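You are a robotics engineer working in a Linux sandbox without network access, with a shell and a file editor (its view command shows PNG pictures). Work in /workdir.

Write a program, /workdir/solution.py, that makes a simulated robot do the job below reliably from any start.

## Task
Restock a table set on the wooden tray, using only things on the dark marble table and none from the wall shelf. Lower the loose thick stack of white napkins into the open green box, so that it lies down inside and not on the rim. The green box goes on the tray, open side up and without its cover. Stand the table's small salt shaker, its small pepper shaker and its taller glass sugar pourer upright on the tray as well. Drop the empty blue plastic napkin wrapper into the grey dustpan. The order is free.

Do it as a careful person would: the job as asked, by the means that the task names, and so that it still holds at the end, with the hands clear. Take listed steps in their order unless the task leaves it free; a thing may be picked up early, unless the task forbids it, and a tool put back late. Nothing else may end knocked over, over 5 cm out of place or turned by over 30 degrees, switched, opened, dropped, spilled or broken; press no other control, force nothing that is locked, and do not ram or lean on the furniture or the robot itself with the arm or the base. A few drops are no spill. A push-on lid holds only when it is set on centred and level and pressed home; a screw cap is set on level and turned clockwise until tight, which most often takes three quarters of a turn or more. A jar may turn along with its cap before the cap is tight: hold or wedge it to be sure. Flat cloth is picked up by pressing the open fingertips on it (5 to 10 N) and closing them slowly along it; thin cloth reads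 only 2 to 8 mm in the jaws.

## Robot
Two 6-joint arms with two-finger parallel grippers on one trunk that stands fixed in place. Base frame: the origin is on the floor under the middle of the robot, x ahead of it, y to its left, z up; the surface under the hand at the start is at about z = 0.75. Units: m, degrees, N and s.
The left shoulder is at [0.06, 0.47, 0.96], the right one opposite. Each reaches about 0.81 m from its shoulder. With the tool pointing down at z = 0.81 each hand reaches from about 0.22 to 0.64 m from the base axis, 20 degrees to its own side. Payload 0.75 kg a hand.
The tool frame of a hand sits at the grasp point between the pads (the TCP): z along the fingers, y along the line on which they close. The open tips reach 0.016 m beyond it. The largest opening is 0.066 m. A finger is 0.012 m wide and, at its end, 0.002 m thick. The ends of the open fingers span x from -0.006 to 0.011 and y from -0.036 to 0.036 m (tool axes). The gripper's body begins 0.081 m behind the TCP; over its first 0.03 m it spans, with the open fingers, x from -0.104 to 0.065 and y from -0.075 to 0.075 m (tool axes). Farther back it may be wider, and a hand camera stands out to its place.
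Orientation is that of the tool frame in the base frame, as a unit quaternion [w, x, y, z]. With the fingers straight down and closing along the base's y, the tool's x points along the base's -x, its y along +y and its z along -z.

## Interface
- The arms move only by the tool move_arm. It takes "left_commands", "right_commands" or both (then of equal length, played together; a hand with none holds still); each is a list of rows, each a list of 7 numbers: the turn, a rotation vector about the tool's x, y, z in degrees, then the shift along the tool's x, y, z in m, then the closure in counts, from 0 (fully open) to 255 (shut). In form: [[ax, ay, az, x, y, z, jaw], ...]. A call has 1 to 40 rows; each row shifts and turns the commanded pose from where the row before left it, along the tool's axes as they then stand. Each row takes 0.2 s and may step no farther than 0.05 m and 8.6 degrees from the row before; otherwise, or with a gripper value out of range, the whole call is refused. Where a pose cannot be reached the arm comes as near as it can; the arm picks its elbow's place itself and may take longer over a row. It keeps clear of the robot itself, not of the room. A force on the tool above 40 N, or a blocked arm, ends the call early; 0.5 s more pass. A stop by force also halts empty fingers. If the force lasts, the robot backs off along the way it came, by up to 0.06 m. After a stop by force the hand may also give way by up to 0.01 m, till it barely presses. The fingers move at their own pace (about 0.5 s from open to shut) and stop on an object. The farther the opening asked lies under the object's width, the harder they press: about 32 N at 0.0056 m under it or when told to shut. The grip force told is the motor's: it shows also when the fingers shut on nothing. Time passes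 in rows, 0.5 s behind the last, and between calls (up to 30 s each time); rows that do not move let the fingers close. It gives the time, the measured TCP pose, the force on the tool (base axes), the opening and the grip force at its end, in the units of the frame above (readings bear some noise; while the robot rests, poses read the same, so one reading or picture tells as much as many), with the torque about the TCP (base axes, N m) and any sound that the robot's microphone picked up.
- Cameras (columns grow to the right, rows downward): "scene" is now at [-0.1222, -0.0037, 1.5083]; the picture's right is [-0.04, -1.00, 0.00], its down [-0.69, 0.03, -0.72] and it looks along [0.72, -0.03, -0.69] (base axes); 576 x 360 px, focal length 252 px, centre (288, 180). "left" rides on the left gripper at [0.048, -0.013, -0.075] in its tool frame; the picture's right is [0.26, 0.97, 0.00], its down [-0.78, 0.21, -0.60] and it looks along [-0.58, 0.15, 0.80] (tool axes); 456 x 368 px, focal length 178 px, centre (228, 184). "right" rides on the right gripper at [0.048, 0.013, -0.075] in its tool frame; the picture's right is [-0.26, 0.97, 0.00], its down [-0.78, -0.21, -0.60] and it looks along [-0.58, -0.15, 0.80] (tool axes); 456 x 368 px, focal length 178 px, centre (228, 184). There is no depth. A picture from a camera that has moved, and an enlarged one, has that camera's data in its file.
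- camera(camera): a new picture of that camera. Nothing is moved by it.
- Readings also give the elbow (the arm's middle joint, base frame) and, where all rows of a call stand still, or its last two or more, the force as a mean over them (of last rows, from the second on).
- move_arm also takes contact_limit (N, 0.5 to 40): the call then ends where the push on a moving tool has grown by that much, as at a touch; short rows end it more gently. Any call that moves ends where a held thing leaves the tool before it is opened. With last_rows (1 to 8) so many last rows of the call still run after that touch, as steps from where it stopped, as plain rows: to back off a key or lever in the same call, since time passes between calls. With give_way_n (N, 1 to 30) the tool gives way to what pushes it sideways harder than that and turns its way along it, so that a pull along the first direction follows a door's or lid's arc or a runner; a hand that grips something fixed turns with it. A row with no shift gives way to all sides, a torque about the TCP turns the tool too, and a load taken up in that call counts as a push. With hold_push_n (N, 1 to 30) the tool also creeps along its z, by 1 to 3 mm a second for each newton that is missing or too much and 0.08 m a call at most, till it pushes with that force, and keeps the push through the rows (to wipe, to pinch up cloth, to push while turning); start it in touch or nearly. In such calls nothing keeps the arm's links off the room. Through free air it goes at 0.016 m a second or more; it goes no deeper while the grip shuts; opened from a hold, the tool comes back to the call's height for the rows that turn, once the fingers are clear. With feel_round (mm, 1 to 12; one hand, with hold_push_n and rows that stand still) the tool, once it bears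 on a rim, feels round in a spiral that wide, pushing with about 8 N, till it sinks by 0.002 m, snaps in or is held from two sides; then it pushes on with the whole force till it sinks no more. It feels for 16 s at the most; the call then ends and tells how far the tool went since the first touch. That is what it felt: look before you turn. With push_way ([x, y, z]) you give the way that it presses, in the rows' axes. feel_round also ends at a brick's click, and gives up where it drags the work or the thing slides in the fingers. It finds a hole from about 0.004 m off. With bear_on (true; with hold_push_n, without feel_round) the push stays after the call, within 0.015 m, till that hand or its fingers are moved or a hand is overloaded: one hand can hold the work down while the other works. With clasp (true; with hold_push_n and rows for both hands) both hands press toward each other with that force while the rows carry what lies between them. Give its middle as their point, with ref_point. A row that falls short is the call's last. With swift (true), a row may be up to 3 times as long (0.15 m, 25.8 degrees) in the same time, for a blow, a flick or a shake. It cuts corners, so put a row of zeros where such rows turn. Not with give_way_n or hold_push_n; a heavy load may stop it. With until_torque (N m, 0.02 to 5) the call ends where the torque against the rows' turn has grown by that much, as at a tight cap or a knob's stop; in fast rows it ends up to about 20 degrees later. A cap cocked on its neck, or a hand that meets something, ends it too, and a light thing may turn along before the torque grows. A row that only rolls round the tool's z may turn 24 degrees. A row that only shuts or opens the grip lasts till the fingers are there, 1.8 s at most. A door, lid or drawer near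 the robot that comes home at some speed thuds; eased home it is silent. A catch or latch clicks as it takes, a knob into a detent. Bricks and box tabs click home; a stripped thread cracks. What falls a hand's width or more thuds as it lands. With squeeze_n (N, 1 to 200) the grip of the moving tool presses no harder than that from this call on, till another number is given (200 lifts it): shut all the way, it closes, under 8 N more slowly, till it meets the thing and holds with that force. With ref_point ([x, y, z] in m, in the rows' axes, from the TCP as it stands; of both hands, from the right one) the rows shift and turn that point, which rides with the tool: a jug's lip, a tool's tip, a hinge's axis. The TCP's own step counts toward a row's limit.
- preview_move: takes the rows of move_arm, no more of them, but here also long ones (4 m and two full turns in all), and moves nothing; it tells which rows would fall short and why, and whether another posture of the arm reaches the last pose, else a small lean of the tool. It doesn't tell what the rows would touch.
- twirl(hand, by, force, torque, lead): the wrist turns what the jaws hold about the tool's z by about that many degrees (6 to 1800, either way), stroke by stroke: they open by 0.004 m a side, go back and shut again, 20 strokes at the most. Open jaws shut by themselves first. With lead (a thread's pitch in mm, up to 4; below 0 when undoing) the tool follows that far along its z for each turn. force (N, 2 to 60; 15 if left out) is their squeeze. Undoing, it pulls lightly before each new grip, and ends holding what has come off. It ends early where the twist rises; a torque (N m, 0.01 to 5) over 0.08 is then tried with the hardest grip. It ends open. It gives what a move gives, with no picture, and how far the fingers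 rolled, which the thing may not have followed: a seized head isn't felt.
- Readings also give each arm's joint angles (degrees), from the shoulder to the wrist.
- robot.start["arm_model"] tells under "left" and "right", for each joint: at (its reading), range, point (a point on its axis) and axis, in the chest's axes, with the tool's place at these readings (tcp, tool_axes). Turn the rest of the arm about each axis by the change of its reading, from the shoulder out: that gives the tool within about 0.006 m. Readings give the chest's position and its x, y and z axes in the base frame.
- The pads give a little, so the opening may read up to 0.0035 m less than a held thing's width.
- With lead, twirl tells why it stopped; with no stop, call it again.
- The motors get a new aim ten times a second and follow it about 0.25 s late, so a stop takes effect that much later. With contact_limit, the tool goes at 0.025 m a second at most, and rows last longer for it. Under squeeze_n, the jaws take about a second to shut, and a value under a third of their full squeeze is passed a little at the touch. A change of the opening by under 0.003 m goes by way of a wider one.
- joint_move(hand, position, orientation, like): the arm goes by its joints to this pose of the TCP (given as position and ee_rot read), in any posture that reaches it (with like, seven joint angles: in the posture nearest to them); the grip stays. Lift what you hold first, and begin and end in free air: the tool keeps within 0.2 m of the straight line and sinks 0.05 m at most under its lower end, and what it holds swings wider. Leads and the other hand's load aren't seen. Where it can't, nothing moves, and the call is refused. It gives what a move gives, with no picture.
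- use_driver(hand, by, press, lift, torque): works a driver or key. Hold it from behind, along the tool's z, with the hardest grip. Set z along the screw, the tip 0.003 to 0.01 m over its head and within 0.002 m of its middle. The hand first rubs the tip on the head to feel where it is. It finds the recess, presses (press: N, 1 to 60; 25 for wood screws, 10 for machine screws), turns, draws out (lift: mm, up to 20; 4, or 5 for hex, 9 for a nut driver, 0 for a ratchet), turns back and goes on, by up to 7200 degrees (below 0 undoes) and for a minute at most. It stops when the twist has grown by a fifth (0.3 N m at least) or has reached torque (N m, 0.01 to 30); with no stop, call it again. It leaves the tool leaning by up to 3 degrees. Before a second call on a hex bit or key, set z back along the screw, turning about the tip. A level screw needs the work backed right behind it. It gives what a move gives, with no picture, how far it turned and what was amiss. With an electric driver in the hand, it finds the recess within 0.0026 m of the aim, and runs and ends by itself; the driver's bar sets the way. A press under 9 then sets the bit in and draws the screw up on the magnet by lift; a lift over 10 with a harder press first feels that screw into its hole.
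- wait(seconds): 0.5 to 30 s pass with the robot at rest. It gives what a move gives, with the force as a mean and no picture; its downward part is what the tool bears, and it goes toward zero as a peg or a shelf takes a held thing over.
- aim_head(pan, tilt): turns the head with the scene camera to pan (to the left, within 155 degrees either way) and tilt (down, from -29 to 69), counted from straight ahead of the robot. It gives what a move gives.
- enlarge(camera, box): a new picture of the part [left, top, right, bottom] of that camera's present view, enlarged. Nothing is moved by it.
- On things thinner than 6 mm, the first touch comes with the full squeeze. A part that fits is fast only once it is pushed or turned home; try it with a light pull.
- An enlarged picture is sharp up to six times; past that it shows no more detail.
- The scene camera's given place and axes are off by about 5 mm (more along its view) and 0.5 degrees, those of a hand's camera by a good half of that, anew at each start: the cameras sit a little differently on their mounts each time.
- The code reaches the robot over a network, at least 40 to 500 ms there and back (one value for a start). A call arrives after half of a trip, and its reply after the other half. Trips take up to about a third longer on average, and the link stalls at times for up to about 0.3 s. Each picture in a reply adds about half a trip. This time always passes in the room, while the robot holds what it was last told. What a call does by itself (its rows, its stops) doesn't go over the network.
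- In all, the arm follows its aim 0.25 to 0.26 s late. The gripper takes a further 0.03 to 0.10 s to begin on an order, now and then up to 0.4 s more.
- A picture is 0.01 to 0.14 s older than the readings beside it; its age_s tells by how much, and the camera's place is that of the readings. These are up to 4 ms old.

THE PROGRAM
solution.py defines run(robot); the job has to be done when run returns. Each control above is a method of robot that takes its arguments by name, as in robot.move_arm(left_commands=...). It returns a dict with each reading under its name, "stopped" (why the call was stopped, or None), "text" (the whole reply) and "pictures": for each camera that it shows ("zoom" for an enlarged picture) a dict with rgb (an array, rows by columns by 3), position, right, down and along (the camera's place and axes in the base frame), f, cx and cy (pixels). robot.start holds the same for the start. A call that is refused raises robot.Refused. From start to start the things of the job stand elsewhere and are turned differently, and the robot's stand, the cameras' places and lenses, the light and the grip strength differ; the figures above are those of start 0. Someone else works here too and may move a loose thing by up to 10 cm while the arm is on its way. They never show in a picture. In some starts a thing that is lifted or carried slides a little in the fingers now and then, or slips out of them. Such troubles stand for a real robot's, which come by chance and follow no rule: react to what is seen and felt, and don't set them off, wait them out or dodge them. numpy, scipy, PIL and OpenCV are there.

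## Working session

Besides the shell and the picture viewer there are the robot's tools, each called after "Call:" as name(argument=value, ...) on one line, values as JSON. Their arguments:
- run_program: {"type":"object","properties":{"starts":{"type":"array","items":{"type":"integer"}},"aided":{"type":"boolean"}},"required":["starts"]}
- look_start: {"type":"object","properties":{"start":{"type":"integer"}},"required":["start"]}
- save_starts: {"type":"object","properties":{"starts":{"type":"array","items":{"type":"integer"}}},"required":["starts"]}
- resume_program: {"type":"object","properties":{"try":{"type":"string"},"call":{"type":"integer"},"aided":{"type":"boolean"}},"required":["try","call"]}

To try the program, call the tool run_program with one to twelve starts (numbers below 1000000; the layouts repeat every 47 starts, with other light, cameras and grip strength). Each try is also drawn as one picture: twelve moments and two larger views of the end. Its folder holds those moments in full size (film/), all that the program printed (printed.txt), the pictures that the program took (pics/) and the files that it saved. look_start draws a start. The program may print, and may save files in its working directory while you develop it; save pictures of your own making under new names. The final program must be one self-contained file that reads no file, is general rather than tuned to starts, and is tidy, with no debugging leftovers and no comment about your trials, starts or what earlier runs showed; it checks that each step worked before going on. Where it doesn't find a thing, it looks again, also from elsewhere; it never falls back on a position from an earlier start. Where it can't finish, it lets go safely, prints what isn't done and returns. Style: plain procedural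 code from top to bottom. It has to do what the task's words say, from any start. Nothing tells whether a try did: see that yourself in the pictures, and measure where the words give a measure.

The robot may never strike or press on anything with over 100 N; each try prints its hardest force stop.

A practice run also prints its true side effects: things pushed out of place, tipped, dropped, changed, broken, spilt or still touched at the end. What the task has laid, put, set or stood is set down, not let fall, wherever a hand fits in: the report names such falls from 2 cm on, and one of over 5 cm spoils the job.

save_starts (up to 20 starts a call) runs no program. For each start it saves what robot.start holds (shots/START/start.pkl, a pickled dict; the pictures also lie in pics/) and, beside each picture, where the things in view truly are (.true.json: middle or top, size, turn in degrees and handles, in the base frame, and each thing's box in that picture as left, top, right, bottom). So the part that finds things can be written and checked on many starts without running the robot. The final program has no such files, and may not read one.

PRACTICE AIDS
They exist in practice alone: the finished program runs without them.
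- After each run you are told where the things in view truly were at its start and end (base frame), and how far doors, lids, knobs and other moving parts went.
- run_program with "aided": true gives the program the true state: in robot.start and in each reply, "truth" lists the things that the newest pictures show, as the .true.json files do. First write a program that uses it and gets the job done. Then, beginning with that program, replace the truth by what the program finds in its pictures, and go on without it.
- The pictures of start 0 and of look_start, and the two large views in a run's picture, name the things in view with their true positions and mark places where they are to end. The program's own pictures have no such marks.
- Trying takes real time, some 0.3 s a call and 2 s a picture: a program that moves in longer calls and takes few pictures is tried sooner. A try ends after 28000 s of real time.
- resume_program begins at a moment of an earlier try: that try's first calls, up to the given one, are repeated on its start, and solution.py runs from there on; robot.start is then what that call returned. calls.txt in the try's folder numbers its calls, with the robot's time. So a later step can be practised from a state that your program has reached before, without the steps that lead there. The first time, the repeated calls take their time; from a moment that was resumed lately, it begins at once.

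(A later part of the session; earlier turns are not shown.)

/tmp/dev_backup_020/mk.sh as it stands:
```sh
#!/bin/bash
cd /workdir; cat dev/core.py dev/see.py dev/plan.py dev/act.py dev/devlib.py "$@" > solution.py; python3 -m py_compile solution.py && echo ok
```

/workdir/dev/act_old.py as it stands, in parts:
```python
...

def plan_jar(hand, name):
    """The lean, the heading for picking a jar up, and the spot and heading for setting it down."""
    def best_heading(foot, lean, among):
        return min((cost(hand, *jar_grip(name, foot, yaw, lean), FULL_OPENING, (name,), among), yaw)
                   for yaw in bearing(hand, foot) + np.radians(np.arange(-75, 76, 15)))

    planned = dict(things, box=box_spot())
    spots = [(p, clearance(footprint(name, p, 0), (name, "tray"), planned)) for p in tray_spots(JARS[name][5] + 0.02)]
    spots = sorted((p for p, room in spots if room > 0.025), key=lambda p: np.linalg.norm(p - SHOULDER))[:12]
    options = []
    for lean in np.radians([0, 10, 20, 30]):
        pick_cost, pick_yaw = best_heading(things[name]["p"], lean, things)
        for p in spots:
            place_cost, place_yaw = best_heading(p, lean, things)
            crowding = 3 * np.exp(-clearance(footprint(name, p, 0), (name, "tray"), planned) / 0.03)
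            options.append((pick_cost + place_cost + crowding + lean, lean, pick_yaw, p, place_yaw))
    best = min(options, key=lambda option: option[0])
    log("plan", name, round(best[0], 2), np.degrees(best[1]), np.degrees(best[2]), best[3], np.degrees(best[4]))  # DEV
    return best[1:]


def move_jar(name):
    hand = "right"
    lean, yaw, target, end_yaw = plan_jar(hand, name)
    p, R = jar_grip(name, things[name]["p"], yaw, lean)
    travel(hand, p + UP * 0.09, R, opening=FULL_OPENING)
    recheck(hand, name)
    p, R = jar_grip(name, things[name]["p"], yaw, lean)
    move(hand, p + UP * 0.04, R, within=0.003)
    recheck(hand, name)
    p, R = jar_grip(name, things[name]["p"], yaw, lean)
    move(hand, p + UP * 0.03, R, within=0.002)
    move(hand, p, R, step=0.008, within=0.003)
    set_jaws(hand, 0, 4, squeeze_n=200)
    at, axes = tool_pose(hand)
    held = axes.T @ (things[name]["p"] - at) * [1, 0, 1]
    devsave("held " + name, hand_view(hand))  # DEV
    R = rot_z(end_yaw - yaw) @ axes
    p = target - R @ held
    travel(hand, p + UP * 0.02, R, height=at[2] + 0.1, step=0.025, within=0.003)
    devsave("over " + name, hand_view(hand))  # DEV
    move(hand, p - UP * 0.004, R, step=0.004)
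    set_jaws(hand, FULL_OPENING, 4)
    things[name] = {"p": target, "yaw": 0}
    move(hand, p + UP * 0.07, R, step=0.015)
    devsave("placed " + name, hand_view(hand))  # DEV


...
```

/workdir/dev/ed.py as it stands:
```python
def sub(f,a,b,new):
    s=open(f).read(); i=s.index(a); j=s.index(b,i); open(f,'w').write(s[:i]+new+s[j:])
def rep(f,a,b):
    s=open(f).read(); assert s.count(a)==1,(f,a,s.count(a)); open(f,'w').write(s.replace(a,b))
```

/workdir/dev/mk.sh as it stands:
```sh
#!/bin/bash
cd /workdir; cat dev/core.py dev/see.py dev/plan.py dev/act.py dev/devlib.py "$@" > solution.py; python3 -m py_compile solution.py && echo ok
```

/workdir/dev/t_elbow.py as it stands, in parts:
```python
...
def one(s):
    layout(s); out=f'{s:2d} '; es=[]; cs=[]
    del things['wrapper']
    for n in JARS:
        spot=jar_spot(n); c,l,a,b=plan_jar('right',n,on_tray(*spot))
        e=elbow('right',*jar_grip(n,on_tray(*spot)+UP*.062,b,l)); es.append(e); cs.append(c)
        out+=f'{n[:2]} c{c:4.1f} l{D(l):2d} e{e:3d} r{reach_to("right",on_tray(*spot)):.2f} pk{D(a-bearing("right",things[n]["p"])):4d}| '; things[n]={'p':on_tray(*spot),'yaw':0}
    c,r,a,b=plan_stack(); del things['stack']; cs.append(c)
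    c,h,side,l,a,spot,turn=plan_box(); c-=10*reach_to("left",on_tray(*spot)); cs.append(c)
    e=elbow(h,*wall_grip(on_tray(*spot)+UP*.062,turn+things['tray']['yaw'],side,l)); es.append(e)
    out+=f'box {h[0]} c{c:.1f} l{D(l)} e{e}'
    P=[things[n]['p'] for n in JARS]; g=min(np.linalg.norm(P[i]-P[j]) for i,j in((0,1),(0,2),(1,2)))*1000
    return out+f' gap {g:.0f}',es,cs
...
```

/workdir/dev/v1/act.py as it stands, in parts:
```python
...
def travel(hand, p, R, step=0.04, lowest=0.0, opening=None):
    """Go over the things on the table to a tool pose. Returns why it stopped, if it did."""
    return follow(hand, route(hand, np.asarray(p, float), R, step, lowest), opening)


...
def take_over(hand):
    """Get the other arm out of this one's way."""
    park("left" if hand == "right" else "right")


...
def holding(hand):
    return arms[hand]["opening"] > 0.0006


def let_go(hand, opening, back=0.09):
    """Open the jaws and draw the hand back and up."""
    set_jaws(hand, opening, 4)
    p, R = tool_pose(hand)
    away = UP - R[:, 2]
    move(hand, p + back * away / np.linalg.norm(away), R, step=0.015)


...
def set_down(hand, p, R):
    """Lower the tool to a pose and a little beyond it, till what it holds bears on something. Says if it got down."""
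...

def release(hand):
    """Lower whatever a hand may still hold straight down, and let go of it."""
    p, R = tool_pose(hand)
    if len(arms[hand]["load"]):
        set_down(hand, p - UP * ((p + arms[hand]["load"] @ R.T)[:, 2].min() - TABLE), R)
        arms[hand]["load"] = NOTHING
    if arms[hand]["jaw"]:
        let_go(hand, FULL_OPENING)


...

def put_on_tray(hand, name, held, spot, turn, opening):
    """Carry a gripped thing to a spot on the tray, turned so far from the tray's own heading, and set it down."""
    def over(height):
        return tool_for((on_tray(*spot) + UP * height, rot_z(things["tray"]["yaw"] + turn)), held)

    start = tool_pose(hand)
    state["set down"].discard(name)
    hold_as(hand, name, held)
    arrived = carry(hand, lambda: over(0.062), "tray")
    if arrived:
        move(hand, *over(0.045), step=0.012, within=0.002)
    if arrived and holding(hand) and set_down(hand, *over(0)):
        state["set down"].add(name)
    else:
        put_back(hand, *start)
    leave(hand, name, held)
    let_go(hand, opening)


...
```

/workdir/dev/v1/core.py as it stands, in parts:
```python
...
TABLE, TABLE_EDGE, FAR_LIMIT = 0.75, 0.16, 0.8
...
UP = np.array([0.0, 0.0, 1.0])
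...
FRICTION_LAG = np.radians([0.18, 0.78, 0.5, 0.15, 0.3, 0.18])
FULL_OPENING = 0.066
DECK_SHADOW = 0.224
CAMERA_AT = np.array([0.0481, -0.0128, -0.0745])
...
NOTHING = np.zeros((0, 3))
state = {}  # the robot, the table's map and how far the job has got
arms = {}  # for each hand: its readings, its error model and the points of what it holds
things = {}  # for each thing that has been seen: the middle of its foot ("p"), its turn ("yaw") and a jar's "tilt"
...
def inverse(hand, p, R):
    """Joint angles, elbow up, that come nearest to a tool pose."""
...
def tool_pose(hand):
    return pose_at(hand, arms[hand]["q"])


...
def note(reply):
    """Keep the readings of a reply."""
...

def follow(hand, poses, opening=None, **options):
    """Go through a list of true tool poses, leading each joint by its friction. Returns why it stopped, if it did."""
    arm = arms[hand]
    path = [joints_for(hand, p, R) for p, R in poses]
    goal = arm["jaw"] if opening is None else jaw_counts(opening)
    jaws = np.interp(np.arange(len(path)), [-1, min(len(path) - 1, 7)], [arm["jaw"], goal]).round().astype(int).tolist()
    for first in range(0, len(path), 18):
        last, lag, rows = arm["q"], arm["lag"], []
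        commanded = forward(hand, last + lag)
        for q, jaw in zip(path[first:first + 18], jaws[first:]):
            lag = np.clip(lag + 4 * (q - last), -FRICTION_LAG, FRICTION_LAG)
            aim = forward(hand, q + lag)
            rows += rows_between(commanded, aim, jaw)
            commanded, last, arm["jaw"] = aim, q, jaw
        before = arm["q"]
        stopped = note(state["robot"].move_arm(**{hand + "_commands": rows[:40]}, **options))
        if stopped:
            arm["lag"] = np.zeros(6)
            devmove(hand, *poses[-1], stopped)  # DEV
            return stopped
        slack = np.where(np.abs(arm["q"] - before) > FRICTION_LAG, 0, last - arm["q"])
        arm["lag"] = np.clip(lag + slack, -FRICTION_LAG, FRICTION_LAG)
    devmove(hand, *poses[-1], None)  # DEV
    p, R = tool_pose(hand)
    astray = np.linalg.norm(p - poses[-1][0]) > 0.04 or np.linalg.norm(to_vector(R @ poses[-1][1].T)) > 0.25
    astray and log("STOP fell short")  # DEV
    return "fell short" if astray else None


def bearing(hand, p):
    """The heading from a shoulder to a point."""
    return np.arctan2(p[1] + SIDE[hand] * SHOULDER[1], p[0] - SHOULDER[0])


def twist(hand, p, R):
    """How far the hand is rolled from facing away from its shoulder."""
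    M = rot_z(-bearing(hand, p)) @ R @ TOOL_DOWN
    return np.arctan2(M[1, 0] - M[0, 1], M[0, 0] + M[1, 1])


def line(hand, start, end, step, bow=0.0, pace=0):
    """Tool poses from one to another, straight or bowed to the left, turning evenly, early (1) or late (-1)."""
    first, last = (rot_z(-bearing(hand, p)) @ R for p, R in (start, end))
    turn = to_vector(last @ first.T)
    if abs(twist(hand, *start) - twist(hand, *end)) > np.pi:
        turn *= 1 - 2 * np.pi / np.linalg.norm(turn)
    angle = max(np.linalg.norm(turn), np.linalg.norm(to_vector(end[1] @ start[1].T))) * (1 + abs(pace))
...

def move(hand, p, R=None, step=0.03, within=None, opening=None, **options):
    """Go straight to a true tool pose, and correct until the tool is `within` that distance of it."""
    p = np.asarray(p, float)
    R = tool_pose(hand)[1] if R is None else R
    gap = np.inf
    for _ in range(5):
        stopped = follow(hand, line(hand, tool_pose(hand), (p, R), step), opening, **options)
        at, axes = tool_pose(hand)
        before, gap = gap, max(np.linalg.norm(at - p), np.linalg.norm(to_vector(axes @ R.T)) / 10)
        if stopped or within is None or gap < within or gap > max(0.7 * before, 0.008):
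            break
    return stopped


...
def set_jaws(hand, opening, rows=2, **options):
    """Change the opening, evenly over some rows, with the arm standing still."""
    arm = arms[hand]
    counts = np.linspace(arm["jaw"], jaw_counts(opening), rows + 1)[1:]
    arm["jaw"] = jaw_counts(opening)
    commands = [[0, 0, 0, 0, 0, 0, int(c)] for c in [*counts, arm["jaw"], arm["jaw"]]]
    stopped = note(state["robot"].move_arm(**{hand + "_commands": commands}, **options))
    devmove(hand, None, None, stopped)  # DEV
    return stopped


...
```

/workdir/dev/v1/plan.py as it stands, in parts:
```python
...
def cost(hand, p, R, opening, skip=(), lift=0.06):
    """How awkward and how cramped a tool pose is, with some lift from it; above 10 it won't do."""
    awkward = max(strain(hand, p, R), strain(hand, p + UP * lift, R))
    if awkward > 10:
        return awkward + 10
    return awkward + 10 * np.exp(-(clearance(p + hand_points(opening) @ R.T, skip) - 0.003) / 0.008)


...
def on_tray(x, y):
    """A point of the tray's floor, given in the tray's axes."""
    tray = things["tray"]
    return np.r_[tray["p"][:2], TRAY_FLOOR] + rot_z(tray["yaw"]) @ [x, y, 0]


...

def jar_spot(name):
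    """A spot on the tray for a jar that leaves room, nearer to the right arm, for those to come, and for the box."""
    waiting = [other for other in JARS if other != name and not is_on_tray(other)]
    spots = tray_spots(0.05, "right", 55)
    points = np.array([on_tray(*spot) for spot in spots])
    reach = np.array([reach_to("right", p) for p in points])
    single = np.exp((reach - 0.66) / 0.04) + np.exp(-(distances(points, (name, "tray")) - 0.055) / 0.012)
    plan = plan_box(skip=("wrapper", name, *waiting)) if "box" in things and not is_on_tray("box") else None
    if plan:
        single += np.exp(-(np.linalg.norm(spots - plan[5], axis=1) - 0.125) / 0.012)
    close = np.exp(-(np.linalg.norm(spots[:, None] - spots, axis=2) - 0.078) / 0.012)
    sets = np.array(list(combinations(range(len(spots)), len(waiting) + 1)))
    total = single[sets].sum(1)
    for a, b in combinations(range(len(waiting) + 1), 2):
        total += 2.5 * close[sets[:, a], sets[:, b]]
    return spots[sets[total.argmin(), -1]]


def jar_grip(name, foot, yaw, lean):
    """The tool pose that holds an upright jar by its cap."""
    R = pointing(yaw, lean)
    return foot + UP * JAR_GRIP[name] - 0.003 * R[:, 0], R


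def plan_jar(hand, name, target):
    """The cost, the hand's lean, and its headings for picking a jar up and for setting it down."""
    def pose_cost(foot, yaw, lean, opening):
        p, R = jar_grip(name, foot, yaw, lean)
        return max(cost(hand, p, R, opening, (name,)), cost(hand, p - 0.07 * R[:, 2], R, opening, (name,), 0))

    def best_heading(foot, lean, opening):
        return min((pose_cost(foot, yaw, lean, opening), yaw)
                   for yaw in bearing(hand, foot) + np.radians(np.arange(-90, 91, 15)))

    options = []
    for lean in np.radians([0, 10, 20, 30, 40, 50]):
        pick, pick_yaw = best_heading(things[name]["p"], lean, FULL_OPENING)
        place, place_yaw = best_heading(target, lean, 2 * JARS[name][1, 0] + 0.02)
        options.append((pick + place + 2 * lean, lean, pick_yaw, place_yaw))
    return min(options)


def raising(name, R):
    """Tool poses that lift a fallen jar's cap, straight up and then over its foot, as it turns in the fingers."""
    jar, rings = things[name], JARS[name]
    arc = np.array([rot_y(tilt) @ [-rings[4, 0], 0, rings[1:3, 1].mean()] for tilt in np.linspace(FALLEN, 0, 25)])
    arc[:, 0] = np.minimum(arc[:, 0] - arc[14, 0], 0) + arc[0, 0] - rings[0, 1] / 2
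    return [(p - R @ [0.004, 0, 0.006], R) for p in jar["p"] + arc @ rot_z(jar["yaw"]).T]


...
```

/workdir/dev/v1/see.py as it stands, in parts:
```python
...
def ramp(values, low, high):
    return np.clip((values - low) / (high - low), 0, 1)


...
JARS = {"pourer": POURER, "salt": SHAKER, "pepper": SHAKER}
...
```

```bash
cd /workdir; python3 - <<'E'
import sys; sys.path.insert(0,'dev')
from ed import *
rep('dev/core.py','''def follow(hand, poses, opening=None, **options):
    """Go through a list of true tool poses, leading each joint by its friction. Returns why it stopped, if it did."""''',
'''def play(hand, poses, opening):
    """Go through a list of true tool poses, leading each joint by its friction. Returns why it stopped, if it did."""''')
rep('dev/core.py','''rows[:40]}, **options))''','''rows[:40]}))''')
rep('dev/core.py','''    return "fell short" if astray else None

''','''    return "fell short" if astray else None


def follow(hand, poses, opening=None):
    """Go through a list of true tool poses. Returns why it stopped, if it did.

    A nearly straight arm reads its joints' friction as a great force. After a stop in such a posture it goes on, unless
    it is about to arrive or has been stopped at the same place before."""
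    last = np.full(3, np.inf)
    for _ in range(5):
        stopped = play(hand, poses, opening)
        at = tool_pose(hand)[0]
        gaps = [np.linalg.norm(p - at) for p, _ in poses]
        doubtful = stopped and "force" in stopped and arms[hand]["q"][2] < NEARLY_STRAIGHT
        if not doubtful or gaps[-1] < 0.015 or np.linalg.norm(at - last) < 0.003:
            break
        poses, last = poses[np.argmin(gaps):], at
    return stopped

''')
rep('dev/core.py','def move(hand, p, R=None, step=0.03, within=None, opening=None, **options):','def move(hand, p, R=None, step=0.03, within=None, opening=None):')
rep('dev/core.py','(p, R), step), opening, **options)','(p, R), step), opening)')
rep('dev/core.py','''    stopped = note(state["robot"].move_arm(**{hand + "_commands": commands}, **options))''','''    stopped = note(state["robot"].move_arm(**{hand + "_commands": commands}, **options))''')
rep('dev/core.py','FULL_OPENING = 0.066\n','NEARLY_STRAIGHT = np.radians(64)  # the elbow\'s reading\nFULL_OPENING = 0.066\n')
rep('dev/plan.py','''    return awkward + 10 * np.exp(''','''    awkward += 4 * ramp(NEARLY_STRAIGHT - inverse(hand, p + UP * lift, R)[2], 0, np.radians(20))
    return awkward + 10 * np.exp(''')
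rep('dev/plan.py','for lean in np.radians([0, 10, 20, 30, 40, 50]):','for lean in np.radians([0, 10, 20, 30, 40, 50, 60]):')
sub('dev/act.py','def release(hand):','def put_on_tray','''def lower_load(hand):
    """Lower what a hand holds straight down till it bears on something."""
    p, R = tool_pose(hand)
    set_down(hand, p - UP * ((p + arms[hand]["load"] @ R.T)[:, 2].min() - TABLE), R)


def release(hand):
    """Set down whatever a hand may still hold, and let go of it."""
    if len(arms[hand]["load"]):
        lower_load(hand)
        arms[hand]["load"] = NOTHING
    if arms[hand]["jaw"]:
        let_go(hand, FULL_OPENING)


def put_back(hand, p, R):
    """Set down what the hand still holds where it was picked up or, if it can't get there, right where it is."""
    if holding(hand):
        stopped = travel(hand, p + UP * 0.03, R, 0.025, tool_pose(hand)[0][2] + 0.01)
        if (stopped or not set_down(hand, p, R)) and holding(hand):
            lower_load(hand)


''')
E
sed -n '/^def set_jaws/,/^# ---/p' dev/core.py; grep -n "set_jaws(" dev/act.py; python3 dev/t_elbow.py dev all
```

```text
def set_jaws(hand, opening, rows=2, **options):
    """Change the opening, evenly over some rows, with the arm standing still."""
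    arm = arms[hand]
    counts = np.linspace(arm["jaw"], jaw_counts(opening), rows + 1)[1:]
    arm["jaw"] = jaw_counts(opening)
    commands = [[0, 0, 0, 0, 0, 0, int(c)] for c in [*counts, arm["jaw"], arm["jaw"]]]
    stopped = note(state["robot"].move_arm(**{hand + "_commands": commands}, **options))
    devmove(hand, None, None, stopped)  # DEV
    return stopped


# ------------------------------------------------------------------- cameras
150:    set_jaws(hand, 0, rows, squeeze_n=squeeze)
160:    set_jaws(hand, opening, 4)
 0 po c 3.3 l50 e 62 r0.66 pk  60| sa c 3.4 l40 e 65 r0.62 pk  60| pe c 2.9 l10 e 71 r0.54 pk -60| box r c3.7 l40 e66 gap 74
 1 po c 5.3 l60 e 64 r0.70 pk  60| sa c 3.6 l40 e 68 r0.63 pk -60| pe c 2.8 l10 e 62 r0.56 pk -15| box r c6.5 l50 e56 gap 71
 2 po c 3.1 l40 e 64 r0.63 pk  75| sa c 2.9 l30 e 64 r0.60 pk  75| pe c 2.2 l10 e 80 r0.51 pk  30| box r c3.4 l30 e63 gap 86
 3 po c 5.1 l30 e 68 r0.61 pk -90| sa c 1.8 l10 e 76 r0.52 pk  30| pe c 1.7 l10 e 81 r0.50 pk -30| box r c3.4 l30 e72 gap 86
 4 po c 2.9 l40 e 67 r0.64 pk  75| sa c14.1 l30 e 54 r0.64 pk -60| pe c 2.4 l10 e 70 r0.53 pk  45| box r c3.4 l30 e65 gap 79
 5 po c 3.2 l40 e 67 r0.64 pk  75| sa c 2.7 l20 e 72 r0.56 pk  60| pe c 2.1 l10 e 71 r0.53 pk -60| box r c3.3 l50 e75 gap 74
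 6 po c 2.4 l30 e 69 r0.60 pk  75| sa c 2.1 l10 e 77 r0.52 pk -15| pe c 5.2 l 0 e 77 r0.49 pk -30| box r c2.1 l20 e65 gap 74
 7 po c 2.7 l40 e 66 r0.64 pk -60| sa c 3.2 l10 e 61 r0.57 pk  30| pe c 1.8 l10 e 71 r0.53 pk  30| box r c3.4 l30 e64 gap 74
 8 po c 4.7 l50 e 67 r0.67 pk  75| sa c 4.3 l50 e 67 r0.63 pk -60| pe c 2.3 l10 e 64 r0.55 pk  30| box r c3.2 l50 e72 gap 74
 9 po c 3.9 l60 e 68 r0.67 pk  75| sa c 5.3 l40 e 69 r0.63 pk -75| pe c 2.5 l10 e 64 r0.55 pk  45| box r c3.8 l50 e72 gap 74
10 po c 3.7 l50 e 62 r0.66 pk -60| sa c 2.8 l20 e 64 r0.59 pk  15| pe c 2.4 l10 e 70 r0.54 pk -60| box r c4.1 l30 e61 gap 67
11 po c 4.9 l50 e 60 r0.68 pk  75| sa c 3.0 l30 e 72 r0.60 pk -60| pe c 3.1 l30 e 70 r0.58 pk  60| box r c8.6 l40 e53 gap 76
12 po c 3.5 l30 e 68 r0.61 pk  90| sa c 1.8 l10 e 76 r0.52 pk -30| pe c 1.9 l10 e 81 r0.50 pk  45| box r c3.4 l30 e72 gap 86
13 po c 2.8 l40 e 64 r0.65 pk  60| sa c 8.8 l50 e 66 r0.66 pk  60| pe c 2.2 l10 e 75 r0.53 pk -30| box r c3.9 l30 e60 gap 79
14 po c 3.3 l40 e 64 r0.63 pk  75| sa c 3.6 l40 e 72 r0.62 pk  60| pe c 3.5 l 0 e 69 r0.51 pk -30| box r c2.1 l30 e67 gap 87
15 po c 3.5 l60 e 68 r0.67 pk  60| sa c 4.2 l40 e 69 r0.63 pk  60| pe c 2.6 l10 e 64 r0.55 pk  45| box r c3.5 l50 e72 gap 74
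16 po c 5.8 l40 e 63 r0.63 pk -90| sa c 4.8 l20 e 78 r0.56 pk -60| pe c 3.2 l 0 e 79 r0.48 pk -45| box r c5.3 l20 e74 gap 79
17 po c 2.9 l40 e 68 r0.64 pk -75| sa c 1.5 l20 e 77 r0.55 pk  45| pe c 2.0 l10 e 73 r0.53 pk -45| box l c2.6 l30 e72 gap 87
18 po c 5.0 l50 e 62 r0.68 pk -75| sa c 4.3 l30 e 68 r0.61 pk -75| pe c 2.0 l20 e 73 r0.56 pk -60| box r c3.9 l50 e64 gap 67
19 po c 6.7 l60 e 63 r0.70 pk -75| sa c 6.2 l50 e 57 r0.70 pk  60| pe c 2.7 l20 e 69 r0.57 pk  60| box r c11.1 l30 e62 gap 134
20 po c 4.6 l50 e 67 r0.67 pk  75| sa c 9.4 l60 e 64 r0.68 pk  75| pe c 2.5 l10 e 64 r0.55 pk -45| box r c5.3 l50 e67 gap 79
21 po c 5.1 l50 e 64 r0.68 pk  75| sa c 2.8 l30 e 66 r0.59 pk  60| pe c 3.7 l30 e 77 r0.56 pk  90| box l c3.6 l40 e66 gap 74
22 po c 3.4 l40 e 66 r0.64 pk  75| sa c 3.7 l10 e 61 r0.57 pk -60| pe c 1.9 l10 e 71 r0.53 pk -45| box r c3.5 l30 e64 gap 74
23 po c 3.3 l40 e 65 r0.65 pk  75| sa c 3.1 l20 e 68 r0.58 pk  30| pe c 2.4 l10 e 71 r0.54 pk -60| box r c3.8 l30 e63 gap 74
24 po c 2.8 l30 e 63 r0.62 pk  75| sa c 1.9 l10 e 71 r0.54 pk  15| pe c 1.8 l10 e 79 r0.51 pk -30| box r c4.0 l40 e65 gap 74
25 po c 2.2 l30 e 67 r0.61 pk -60| sa c 2.2 l10 e 76 r0.52 pk -45| pe c 3.7 l 0 e 70 r0.51 pk -60| box r c3.3 l30 e69 gap 86
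26 po c 2.5 l40 e 64 r0.63 pk -60| sa c 1.8 l10 e 68 r0.55 pk  15| pe c 1.8 l10 e 75 r0.52 pk -45| box r c3.7 l30 e64 gap 74
27 po c 5.9 l60 e 61 r0.71 pk  60| sa c 5.1 l50 e 66 r0.66 pk  90| pe c 3.2 l30 e 68 r0.59 pk  75| box r c3.9 l50 e66 gap 74
28 po c 2.8 l40 e 66 r0.64 pk  60| sa c 2.7 l20 e 71 r0.57 pk -60| pe c 1.9 l10 e 71 r0.53 pk -45| box r c3.5 l30 e64 gap 74
29 po c 3.3 l30 e 68 r0.61 pk  90| sa c 2.4 l10 e 76 r0.52 pk -15| pe c 3.1 l10 e 81 r0.50 pk -45| box r c3.2 l30 e72 gap 86
elbow mean [65.2 68.6 72.  66.2] min [60 54 62 53] n<56 [0 1 0 1] cost mean [3.8 4.  2.6 3.6 4.1] max [ 6.7 14.1  5.2  6.2 11.1]
```

```bash
cd /workdir; for w in 1.5 2.5; do mkdir -p dev/w; cp dev/core.py dev/see.py dev/plan.py dev/w/; sed -i "s/awkward += 4 \* ramp/awkward += $w * ramp/" dev/w/plan.py; echo w=$w; python3 dev/t_elbow.py dev/w all | awk '/elbow/ || /e 5[0-5]|e5[0-5]|e 4|e4|c ?[6-9]\.|c1[0-9]\./'; done
```

```text
w=1.5
 0 po c 3.1 l40 e 60 r0.66 pk  60| sa c 1.7 l20 e 70 r0.58 pk  45| pe c 3.2 l20 e 69 r0.56 pk  75| box r c6.2 l40 e56 gap 79
 1 po c 4.5 l50 e 53 r0.70 pk  60| sa c 3.6 l40 e 68 r0.63 pk -60| pe c 2.6 l10 e 62 r0.56 pk -15| box r c5.4 l50 e56 gap 71
 4 po c 2.9 l40 e 67 r0.64 pk  75| sa c12.9 l30 e 54 r0.64 pk -60| pe c 2.4 l10 e 70 r0.53 pk  45| box r c3.4 l30 e65 gap 79
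11 po c 4.4 l50 e 60 r0.68 pk  75| sa c 8.5 l30 e 40 r0.68 pk -60| pe c 3.0 l20 e 70 r0.58 pk  60| box r c10.3 l30 e63 gap 107
13 po c 2.8 l40 e 64 r0.65 pk  60| sa c 8.4 l50 e 53 r0.66 pk  60| pe c 2.2 l10 e 75 r0.53 pk -30| box r c3.5 l30 e56 gap 79
19 po c 5.6 l50 e 51 r0.70 pk  75| sa c 4.0 l40 e 69 r0.63 pk  60| pe c 2.1 l20 e 65 r0.58 pk  60| box r c6.2 l40 e55 gap 67
21 po c 4.9 l40 e 53 r0.68 pk  90| sa c 2.8 l30 e 66 r0.59 pk  60| pe c 3.7 l30 e 77 r0.56 pk  90| box l c3.6 l40 e66 gap 74
27 po c 5.1 l50 e 49 r0.71 pk  60| sa c 5.1 l50 e 66 r0.66 pk  90| pe c 3.2 l30 e 68 r0.59 pk  75| box r c3.9 l50 e66 gap 74
elbow mean [61.9 66.3 71.8 64.7] min [49 40 62 55] n<56 [4 3 0 1] cost mean [3.6 3.8 2.6 3.6 4. ] max [ 5.7 12.9  5.2  6.2 10.3]
w=2.5
 1 po c 5.0 l50 e 53 r0.70 pk  60| sa c 3.6 l40 e 68 r0.63 pk -60| pe c 2.7 l10 e 62 r0.56 pk -15| box r c5.8 l50 e56 gap 71
 4 po c 2.9 l40 e 67 r0.64 pk  75| sa c13.4 l30 e 54 r0.64 pk -60| pe c 2.4 l10 e 70 r0.53 pk  45| box r c3.4 l30 e65 gap 79
11 po c 4.6 l50 e 60 r0.68 pk  75| sa c 2.8 l20 e 60 r0.60 pk -60| pe c 3.1 l30 e 70 r0.58 pk  60| box r c7.8 l40 e53 gap 76
13 po c 2.8 l40 e 64 r0.65 pk  60| sa c 8.8 l50 e 66 r0.66 pk  60| pe c 2.2 l10 e 75 r0.53 pk -30| box r c3.6 l30 e60 gap 79
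19 po c 6.2 l50 e 51 r0.70 pk  75| sa c 4.0 l40 e 69 r0.63 pk  60| pe c 2.1 l20 e 65 r0.58 pk  60| box r c6.6 l40 e55 gap 67
elbow mean [63.5 68.5 71.9 66. ] min [51 54 62 53] n<56 [2 1 0 2] cost mean [3.7 3.7 2.6 3.6 3.8] max [ 6.2 13.4  5.2  6.2  7.8]
```

```bash
cd /workdir; python3 - <<'E'
import sys; sys.path.insert(0,'dev')
from ed import *
rep('dev/plan.py','''    awkward += 4 * ramp(NEARLY_STRAIGHT - inverse(hand, p + UP * lift, R)[2], 0, np.radians(20))
''','')
rep('dev/plan.py','''        return max(cost(hand, p, R, opening, (name,)), cost(hand, p - 0.07 * R[:, 2], R, opening, (name,), 0))
''','''        stretch = 4 * ramp(NEARLY_STRAIGHT - inverse(hand, p + UP * 0.06, R)[2], 0, np.radians(20))
        return stretch + max(cost(hand, p - back * R[:, 2], R, opening, (name,), lift)
                             for back, lift in ((0, 0.06), (0.07, 0)))
''')
E
python3 dev/t_elbow.py dev all | awk '/elbow/ || /e 5[0-5]|e5[0-5]|e 4|e4|c ?[6-9]\.|c1[0-9]\.|l60/'; bash dev/mk.sh
```

```text
 1 po c 5.3 l60 e 64 r0.70 pk  60| sa c 3.6 l40 e 68 r0.63 pk -60| pe c 2.8 l10 e 62 r0.56 pk -15| box r c4.8 l50 e56 gap 71
 4 po c 2.9 l40 e 67 r0.64 pk  75| sa c14.1 l30 e 54 r0.64 pk -60| pe c 2.4 l10 e 70 r0.53 pk  45| box r c3.4 l30 e65 gap 79
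 9 po c 3.9 l60 e 68 r0.67 pk  75| sa c 5.3 l40 e 69 r0.63 pk -75| pe c 2.5 l10 e 64 r0.55 pk  45| box r c3.7 l30 e52 gap 74
10 po c 3.7 l50 e 62 r0.66 pk -60| sa c 2.8 l20 e 64 r0.59 pk  15| pe c 2.6 l20 e 73 r0.55 pk  75| box r c3.8 l30 e50 gap 74
11 po c 4.9 l50 e 60 r0.68 pk  75| sa c13.1 l30 e 41 r0.66 pk -60| pe c 3.0 l20 e 70 r0.58 pk  60| box r c4.5 l30 e46 gap 71
15 po c 3.5 l60 e 68 r0.67 pk  60| sa c 4.2 l40 e 69 r0.63 pk  60| pe c 2.6 l10 e 64 r0.55 pk  45| box r c3.5 l50 e72 gap 74
19 po c 6.7 l60 e 63 r0.70 pk -75| sa c 4.0 l40 e 69 r0.63 pk  60| pe c 2.1 l20 e 65 r0.58 pk  60| box r c5.5 l40 e55 gap 67
20 po c 4.6 l50 e 67 r0.67 pk  75| sa c 4.4 l40 e 69 r0.63 pk  60| pe c 2.5 l10 e 64 r0.55 pk -45| box r c3.9 l30 e52 gap 74
27 po c 5.9 l60 e 61 r0.71 pk  60| sa c 5.1 l50 e 66 r0.66 pk  90| pe c 3.2 l30 e 68 r0.59 pk  75| box r c3.9 l50 e66 gap 74
elbow mean [65.2 68.1 72.  60.6] min [60 41 62 46] n<56 [0 2 0 5] cost mean [3.8 3.9 2.6 3.6 3.5] max [ 6.7 14.1  5.2  6.2  5.5]
ok
```

```bash
cd /workdir; python3 - <<'E'
import sys; sys.path.insert(0,'dev')
from ed import *
rep('dev/plan.py','''def jar_spot(name):
    """A spot on the tray for a jar that leaves room, nearer to the right arm, for those to come, and for the box."""''',
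'''def jar_spots(name):
    """A jar's best spots on the tray, each with the cost of the room that it leaves for the other jars and the box."""''')
rep('dev/plan.py','''    return spots[sets[total.argmin(), -1]]
''','''    # The jar takes the farthest spot of a set, so that the hand need not reach over it later.
    costs = [total[sets[:, -1] == k].min(initial=np.inf) - total.min() for k in range(len(spots))]
    return [(2 * costs[k], spots[k]) for k in np.argsort(costs)[:6]]
''')
sub('dev/plan.py','def plan_jar(','def raising','''def plan_jar(hand, name):
    """The cost, the spot on the tray, the hand's lean, and its headings for picking a jar up and setting it down."""
    def pose_cost(foot, yaw, lean, opening):
        p, R = jar_grip(name, foot, yaw, lean)
        stretch = 4 * ramp(NEARLY_STRAIGHT - inverse(hand, p + UP * 0.06, R)[2], 0, np.radians(20))
        return stretch + max(cost(hand, p - back * R[:, 2], R, opening, (name,), lift)
                             for back, lift in ((0, 0.06), (0.07, 0)))

    def best_heading(foot, lean, opening):
        return min((pose_cost(foot, yaw, lean, opening), yaw)
                   for yaw in bearing(hand, foot) + np.radians(np.arange(-90, 91, 15)))

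    spots, options = jar_spots(name), []
    for lean in np.radians(np.arange(0, 61, 10)):
        pick, pick_yaw = best_heading(things[name]["p"], lean, FULL_OPENING)
        for cramped, spot in spots:
            place, place_yaw = best_heading(on_tray(*spot), lean, 2 * JARS[name][1, 0] + 0.02)
            options.append((pick + place + cramped + 2 * lean, spot, lean, pick_yaw, place_yaw))
    return min(options, key=lambda option: option[0])


''')
s=open('dev/t_elbow.py').read()
s=s.replace("spot=jar_spot(n); c,l,a,b=plan_jar('right',n,on_tray(*spot))","t0=time.time(); c,spot,l,a,b=plan_jar('right',n); out+=f'{time.time()-t0:.1f}s '")
open('dev/t_elbow.py','w').write(s)
E
grep -n "^def stand_jar" -A10 dev/act.py; grep -n "jar_spot" dev/*.py | grep -E "dev/(core|act|plan|see)\.py"; python3 dev/t_elbow.py dev all
```

```text
290:def stand_jar(name):
291-    """Take a shaker or the pourer by its cap and stand it on the tray."""
292-    hand, spot = "right", jar_spot(name)
293-    take_over(hand)
294-    effort, lean, yaw, end_yaw = plan_jar(hand, name, on_tray(*spot))
295-    log("plan", name, round(effort, 1), np.degrees([lean, yaw, end_yaw]))  # DEV
296-    p, R = jar_grip(name, things[name]["p"], yaw, lean)
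297-    if effort > 25 or travel(hand, p - 0.1 * R[:, 2], R, opening=FULL_OPENING) or not unmoved(name):
298-        return
299-    p, R = jar_grip(name, things[name]["p"], yaw, lean)
300-    if move(hand, p - 0.045 * R[:, 2], R, step=0.015, within=0.003) or not unmoved(name):
dev/act.py:292:    hand, spot = "right", jar_spot(name)
dev/plan.py:185:def jar_spots(name):
dev/plan.py:223:    spots, options = jar_spots(name), []
 0 0.9s po c 3.3 l50 e 62 r0.66 pk  60| 1.0s sa c 3.4 l40 e 65 r0.62 pk  60| 1.2s pe c 2.9 l10 e 71 r0.54 pk -60| box r c3.3 l40 e61 gap 74
 1 0.8s po c 5.3 l60 e 64 r0.70 pk  60| 0.9s sa c 3.6 l40 e 68 r0.63 pk -60| 1.0s pe c 2.8 l10 e 62 r0.56 pk -15| box r c4.8 l50 e56 gap 71
 2 1.1s po c 3.1 l40 e 64 r0.63 pk  75| 1.2s sa c 2.9 l30 e 64 r0.60 pk  75| 1.3s pe c 2.2 l10 e 80 r0.51 pk  30| box r c3.4 l30 e63 gap 86
 3 1.2s po c 5.1 l30 e 68 r0.61 pk -90| 1.4s sa c 1.3 l10 e 79 r0.52 pk  30| 1.4s pe c 2.1 l10 e 82 r0.50 pk -30| box l c3.6 l30 e58 gap 87
 4 0.9s po c 2.9 l40 e 67 r0.64 pk  75| 0.9s sa c 7.0 l20 e 77 r0.56 pk -60| 1.0s pe c 2.8 l10 e 70 r0.53 pk  45| box r c4.8 l30 e66 gap 76
 5 1.1s po c 3.2 l40 e 67 r0.64 pk  75| 1.3s sa c 2.7 l20 e 72 r0.56 pk  60| 1.4s pe c 2.1 l10 e 71 r0.53 pk -60| box r c2.5 l30 e56 gap 74
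 6 1.1s po c 2.4 l30 e 69 r0.60 pk  75| 1.3s sa c 2.1 l10 e 77 r0.52 pk -15| 1.3s pe c 4.8 l 0 e 73 r0.50 pk -30| box r c3.1 l20 e65 gap 74
 7 1.0s po c 2.7 l40 e 66 r0.64 pk -60| 1.2s sa c 3.2 l10 e 61 r0.57 pk  30| 1.3s pe c 1.8 l10 e 71 r0.53 pk  30| box r c3.1 l30 e59 gap 74
 8 0.9s po c 4.7 l50 e 67 r0.67 pk  75| 1.0s sa c 4.3 l50 e 67 r0.63 pk -60| 1.2s pe c 2.3 l10 e 64 r0.55 pk  30| box r c3.1 l40 e59 gap 74
 9 0.9s po c 3.9 l60 e 68 r0.67 pk  75| 1.0s sa c 5.3 l40 e 69 r0.63 pk -75| 1.2s pe c 2.5 l10 e 64 r0.55 pk  45| box r c3.7 l30 e52 gap 74
10 0.9s po c 3.7 l50 e 62 r0.66 pk -60| 1.1s sa c 2.8 l20 e 64 r0.59 pk  15| 1.2s pe c 2.6 l20 e 73 r0.55 pk  75| box r c3.8 l30 e50 gap 74
11 0.9s po c 4.9 l50 e 60 r0.68 pk  75| 0.9s sa c 7.3 l30 e 59 r0.64 pk -60| 1.0s pe c 3.0 l20 e 70 r0.58 pk  60| box r c4.6 l40 e53 gap 71
12 1.2s po c 3.5 l30 e 68 r0.61 pk  90| 1.4s sa c 1.3 l10 e 79 r0.52 pk -30| 1.4s pe c 2.3 l20 e 88 r0.50 pk  75| box l c3.9 l20 e49 gap 87
13 1.0s po c 2.8 l40 e 64 r0.65 pk  60| 1.1s sa c 2.8 l30 e 65 r0.61 pk  60| 1.3s pe c 2.2 l10 e 75 r0.53 pk -30| box r c3.1 l30 e56 gap 86
14 1.0s po c 3.3 l40 e 64 r0.63 pk  75| 1.1s sa c 2.6 l30 e 69 r0.60 pk  60| 1.1s pe c 3.5 l 0 e 69 r0.51 pk -30| box r c2.9 l40 e76 gap 99
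15 0.9s po c 3.5 l60 e 68 r0.67 pk  60| 1.0s sa c 4.2 l40 e 69 r0.63 pk  60| 1.2s pe c 2.6 l10 e 64 r0.55 pk  45| box r c3.5 l50 e72 gap 74
16 1.3s po c 5.8 l40 e 63 r0.63 pk -90| 1.4s sa c 4.8 l20 e 78 r0.56 pk -60| 1.0s pe c 3.2 l 0 e 79 r0.48 pk -45| box l c5.1 l20 e61 gap 79
17 1.2s po c 2.9 l40 e 68 r0.64 pk -75| 1.4s sa c 1.5 l20 e 77 r0.55 pk  45| 1.5s pe c 2.0 l10 e 73 r0.53 pk -45| box l c2.6 l20 e62 gap 87
18 0.8s po c 5.0 l50 e 62 r0.68 pk -75| 1.0s sa c 4.3 l30 e 68 r0.61 pk -75| 1.1s pe c 2.0 l20 e 73 r0.56 pk -60| box r c3.8 l50 e64 gap 67
19 0.8s po c 6.7 l60 e 63 r0.70 pk -75| 0.9s sa c 4.0 l40 e 69 r0.63 pk  60| 1.1s pe c 2.1 l20 e 65 r0.58 pk  60| box r c5.5 l40 e55 gap 67
20 0.9s po c 4.6 l50 e 67 r0.67 pk  75| 0.9s sa c 4.4 l40 e 69 r0.63 pk  60| 1.2s pe c 2.5 l10 e 64 r0.55 pk -45| box r c3.9 l30 e52 gap 74
21 1.0s po c 5.1 l50 e 64 r0.68 pk  75| 1.2s sa c 2.8 l30 e 66 r0.59 pk  60| 1.3s pe c 3.7 l30 e 77 r0.56 pk  90| box l c3.4 l30 e57 gap 74
22 1.1s po c 3.4 l40 e 66 r0.64 pk  75| 1.2s sa c 3.7 l10 e 61 r0.57 pk -60| 1.3s pe c 1.9 l10 e 71 r0.53 pk -45| box r c3.2 l30 e59 gap 74
23 1.0s po c 3.3 l40 e 65 r0.65 pk  75| 1.2s sa c 3.1 l20 e 68 r0.58 pk  30| 1.3s pe c 2.4 l10 e 71 r0.54 pk -60| box r c3.3 l30 e58 gap 74
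24 1.2s po c 2.8 l30 e 63 r0.62 pk  75| 1.4s sa c 1.9 l10 e 71 r0.54 pk  15| 1.4s pe c 1.8 l10 e 79 r0.51 pk -30| box r c3.8 l20 e56 gap 74
25 1.2s po c 2.2 l30 e 67 r0.61 pk -60| 1.4s sa c 1.9 l10 e 76 r0.52 pk -45| 1.4s pe c 4.1 l 0 e 71 r0.51 pk -60| box r c4.8 l30 e67 gap 87
26 1.1s po c 2.5 l40 e 64 r0.63 pk -60| 1.3s sa c 1.8 l10 e 68 r0.55 pk  15| 1.3s pe c 1.8 l10 e 75 r0.52 pk -45| box r c3.4 l30 e58 gap 74
27 0.7s po c 5.9 l60 e 61 r0.71 pk  60| 0.8s sa c 5.1 l50 e 66 r0.66 pk  90| 1.0s pe c 3.2 l30 e 68 r0.59 pk  75| box r c3.9 l50 e66 gap 74
28 1.0s po c 2.8 l40 e 66 r0.64 pk  60| 1.2s sa c 2.7 l20 e 71 r0.57 pk -60| 1.4s pe c 1.9 l10 e 71 r0.53 pk -45| box r c3.2 l30 e59 gap 74
29 1.3s po c 3.3 l30 e 68 r0.61 pk  90| 1.4s sa c 1.8 l10 e 79 r0.52 pk -15| 1.3s pe c 3.5 l10 e 82 r0.50 pk -45| box l c3.2 l30 e58 gap 87
elbow mean [65.2 69.7 72.2 59.4] min [60 59 62 49] n<56 [0 0 0 6] cost mean [3.8 3.4 2.6 3.6 3.7] max [6.7 7.3 4.8 6.2 5.5]
```

```bash
cd /workdir; python3 - <<'E'
import sys,glob,re; sys.path.insert(0,'dev')
from ed import *
import numpy as np
rep('dev/plan.py','return [(2 * costs[k], spots[k])','return [(4 * costs[k], spots[k])')
rep('dev/act.py','''    hand, spot = "right", jar_spot(name)
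    take_over(hand)
    effort, lean, yaw, end_yaw = plan_jar(hand, name, on_tray(*spot))
''','''    hand = "right"
    take_over(hand)
    effort, spot, lean, yaw, end_yaw = plan_jar(hand, name)
''')
res={'box':[],'pourer':[],'shaker':[]}
for f in sorted(glob.glob('runs/03*/log.txt')):
    m={k:0 for k in res}
    for l in open(f):
        g=re.match(r'\[\d+\] t=\S+ (.) p=\[(.*?)\].*F=\[(.*?)\] open=(\S+) grip=(\S+)',l)
        if g and float(g[5])>15:
            p=np.array(g[2].split(),float); F=np.array(g[3].split(),float); o=float(g[4])
            k='box' if .0006<o<.004 and p[1]<.15 else 'pourer' if o>.045 else 'shaker' if o>.028 else None
            if k: m[k]=max(m[k],np.hypot(*F[:2]))
    for k in m: res[k].append((m[k],f))
for k,v in res.items():
    a=np.array([x[0] for x in v]); print(k,len(a),np.percentile(a,[50,75,90,97,100]).round(),[x[1][5:-8] for x in sorted(v)[-4:]])
E
python3 dev/t_elbow.py dev all | awk '/elbow/ || /e 5[0-5]|e5[0-5]|e 4|e4|c ?[6-9]\.|c1[0-9]\./'
```

```text
box 58 [17. 23. 26. 29. 29.] ['030_start25', '039_start996', '032_start19', '032_start55']
pourer 58 [14. 27. 32. 34. 34.] ['033_start9', '032_start55', '033_start18', '033_start16']
shaker 58 [22. 24. 27. 31. 35.] ['033_start9', '033_start20', '034_start470', '035_start490']
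 4 0.9s po c 2.9 l40 e 67 r0.64 pk  75| 0.9s sa c11.8 l20 e 72 r0.57 pk -60| 1.0s pe c 2.4 l20 e 72 r0.55 pk  75| box r c3.6 l30 e65 gap 71
 9 0.8s po c 3.9 l60 e 68 r0.67 pk  75| 0.9s sa c 5.3 l40 e 69 r0.63 pk -75| 1.1s pe c 2.5 l10 e 64 r0.55 pk  45| box r c3.7 l30 e52 gap 74
10 0.9s po c 3.7 l50 e 62 r0.66 pk -60| 1.0s sa c 2.8 l20 e 64 r0.59 pk  15| 1.2s pe c 2.6 l20 e 73 r0.55 pk  75| box r c3.8 l30 e50 gap 74
11 0.8s po c 4.9 l50 e 60 r0.68 pk  75| 0.9s sa c 9.6 l30 e 59 r0.64 pk -60| 1.0s pe c 3.0 l20 e 70 r0.58 pk  60| box r c4.6 l40 e53 gap 71
12 1.2s po c 3.5 l30 e 68 r0.61 pk  90| 1.4s sa c 1.3 l10 e 79 r0.52 pk -30| 1.3s pe c 2.3 l20 e 88 r0.50 pk  75| box l c3.9 l20 e49 gap 87
19 0.8s po c 6.7 l60 e 63 r0.70 pk -75| 1.3s sa c 4.0 l40 e 69 r0.63 pk  60| 1.1s pe c 2.1 l20 e 65 r0.58 pk  60| box r c5.5 l40 e55 gap 67
20 0.9s po c 4.6 l50 e 67 r0.67 pk  75| 1.0s sa c 4.4 l40 e 69 r0.63 pk  60| 1.2s pe c 2.5 l10 e 64 r0.55 pk -45| box r c3.9 l30 e52 gap 74
elbow mean [65.2 69.5 72.3 59.4] min [60 59 62 49] n<56 [0 0 0 6] cost mean [3.8 3.6 2.6 3.6 3.6] max [ 6.7 11.8  5.2  6.2  5.5]
```

```bash
cd /workdir; sed -i 's/return \[(4 \* costs\[k\], spots\[k\])/return [(2.5 * costs[k], spots[k])/' dev/plan.py; cp dev/core.py dev/see.py dev/plan.py dev/w/; python3 - <<'E'
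import sys; sys.path.insert(0,'dev')
from ed import *
f='dev/w/plan.py'
rep(f,'''        stretch = 4 * ramp(NEARLY_STRAIGHT - inverse(hand, p + UP * 0.06, R)[2], 0, np.radians(20))
        return stretch + max(cost(hand, p - back * R[:, 2], R, opening, (name,), lift)
                             for back, lift in ((0, 0.06), (0.07, 0)))
''','''        return max(cost(hand, p, R, opening, (name,)), cost(hand, p - 0.07 * R[:, 2], R, opening, (name,), 0))
''')
rep(f,'''    return awkward + 10 * np.exp(''','''    awkward += 3.5 * ramp(NEARLY_STRAIGHT - inverse(hand, p + UP * lift, R)[2], np.radians(2), np.radians(18))
    return awkward + 10 * np.exp(''')
E
python3 dev/t_elbow.py dev/w all | awk '/elbow/ || /e 5[0-5]|e5[0-5]|e 4|e4|c ?[6-9]\.|c1[0-9]\./'
```

```text
 0 0.9s po c 3.1 l50 e 62 r0.66 pk  60| 1.0s sa c 1.7 l20 e 70 r0.58 pk  45| 1.1s pe c 3.2 l20 e 69 r0.56 pk  75| box r c6.9 l40 e56 gap 79
 1 0.8s po c 5.3 l60 e 64 r0.70 pk  60| 0.9s sa c 3.6 l40 e 68 r0.63 pk -60| 1.1s pe c 2.5 l10 e 62 r0.56 pk -15| box r c6.2 l50 e56 gap 71
 4 1.0s po c 2.9 l40 e 67 r0.64 pk  75| 0.9s sa c 8.2 l20 e 77 r0.56 pk -60| 1.0s pe c 2.6 l10 e 62 r0.55 pk  45| box r c4.8 l30 e66 gap 79
11 0.8s po c 4.5 l60 e 61 r0.68 pk  75| 1.0s sa c 2.7 l20 e 60 r0.60 pk -60| 1.1s pe c 3.1 l30 e 70 r0.58 pk  60| box r c8.4 l40 e53 gap 76
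19 0.8s po c 6.4 l60 e 63 r0.70 pk -75| 0.9s sa c 5.7 l40 e 69 r0.63 pk  60| 1.1s pe c 2.1 l20 e 65 r0.58 pk  60| box r c6.8 l50 e59 gap 67
elbow mean [64.7 69.4 71.3 64.6] min [60 60 61 53] n<56 [0 0 0 1] cost mean [3.7 3.3 2.6 3.6 4.2] max [6.4 8.2 4.9 6.2 8.4]
```

```bash
cd /workdir; bash dev/mk.sh; cat dev/sum.py | head -40
```

```text
ok
import sys,glob,re
for d in sorted(glob.glob(f'/workdir/runs/{sys.argv[1]}_*'),key=lambda d:int(d.split('start')[1])):
    L=open(d+'/log.txt').read().split('\n'); o=[]
    for l in L:
        if l.startswith('====='):
            if not l.endswith(' 0'): o.append('RETRY'+l[5:])
        elif 'STOP' in l: o.append(l.split(' ')[0]+(' SLIPPED' if 'left the tool' in l else ' FORCE' if 'force on' in l else l[l.index('STOP'):][:90]))
        elif l.endswith('None ') and 'found' in l: o.append(l.strip().replace('found ','no ').replace(' None',''))
        elif l.startswith('overhang') and 'None' not in l: o.append('oh %.1f'%(1000*float(l.split()[1])))
        elif l.startswith(('DROPPED','plan raising','FINAL')): o.append(l)
        elif 'FALLEN' in l or 'TILT' in l: o.append(re.sub(r'\[ ?0\.\d+ .*?\]','',l).replace('found ','').replace('vs truth ',''))
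        elif 'sound' in l or 'heard' in l: o.append(l.split(' ')[0]+l[l.index('grip'):][9:120])
    print(d.split('/')[-1],'|',' ; '.join(o))
```

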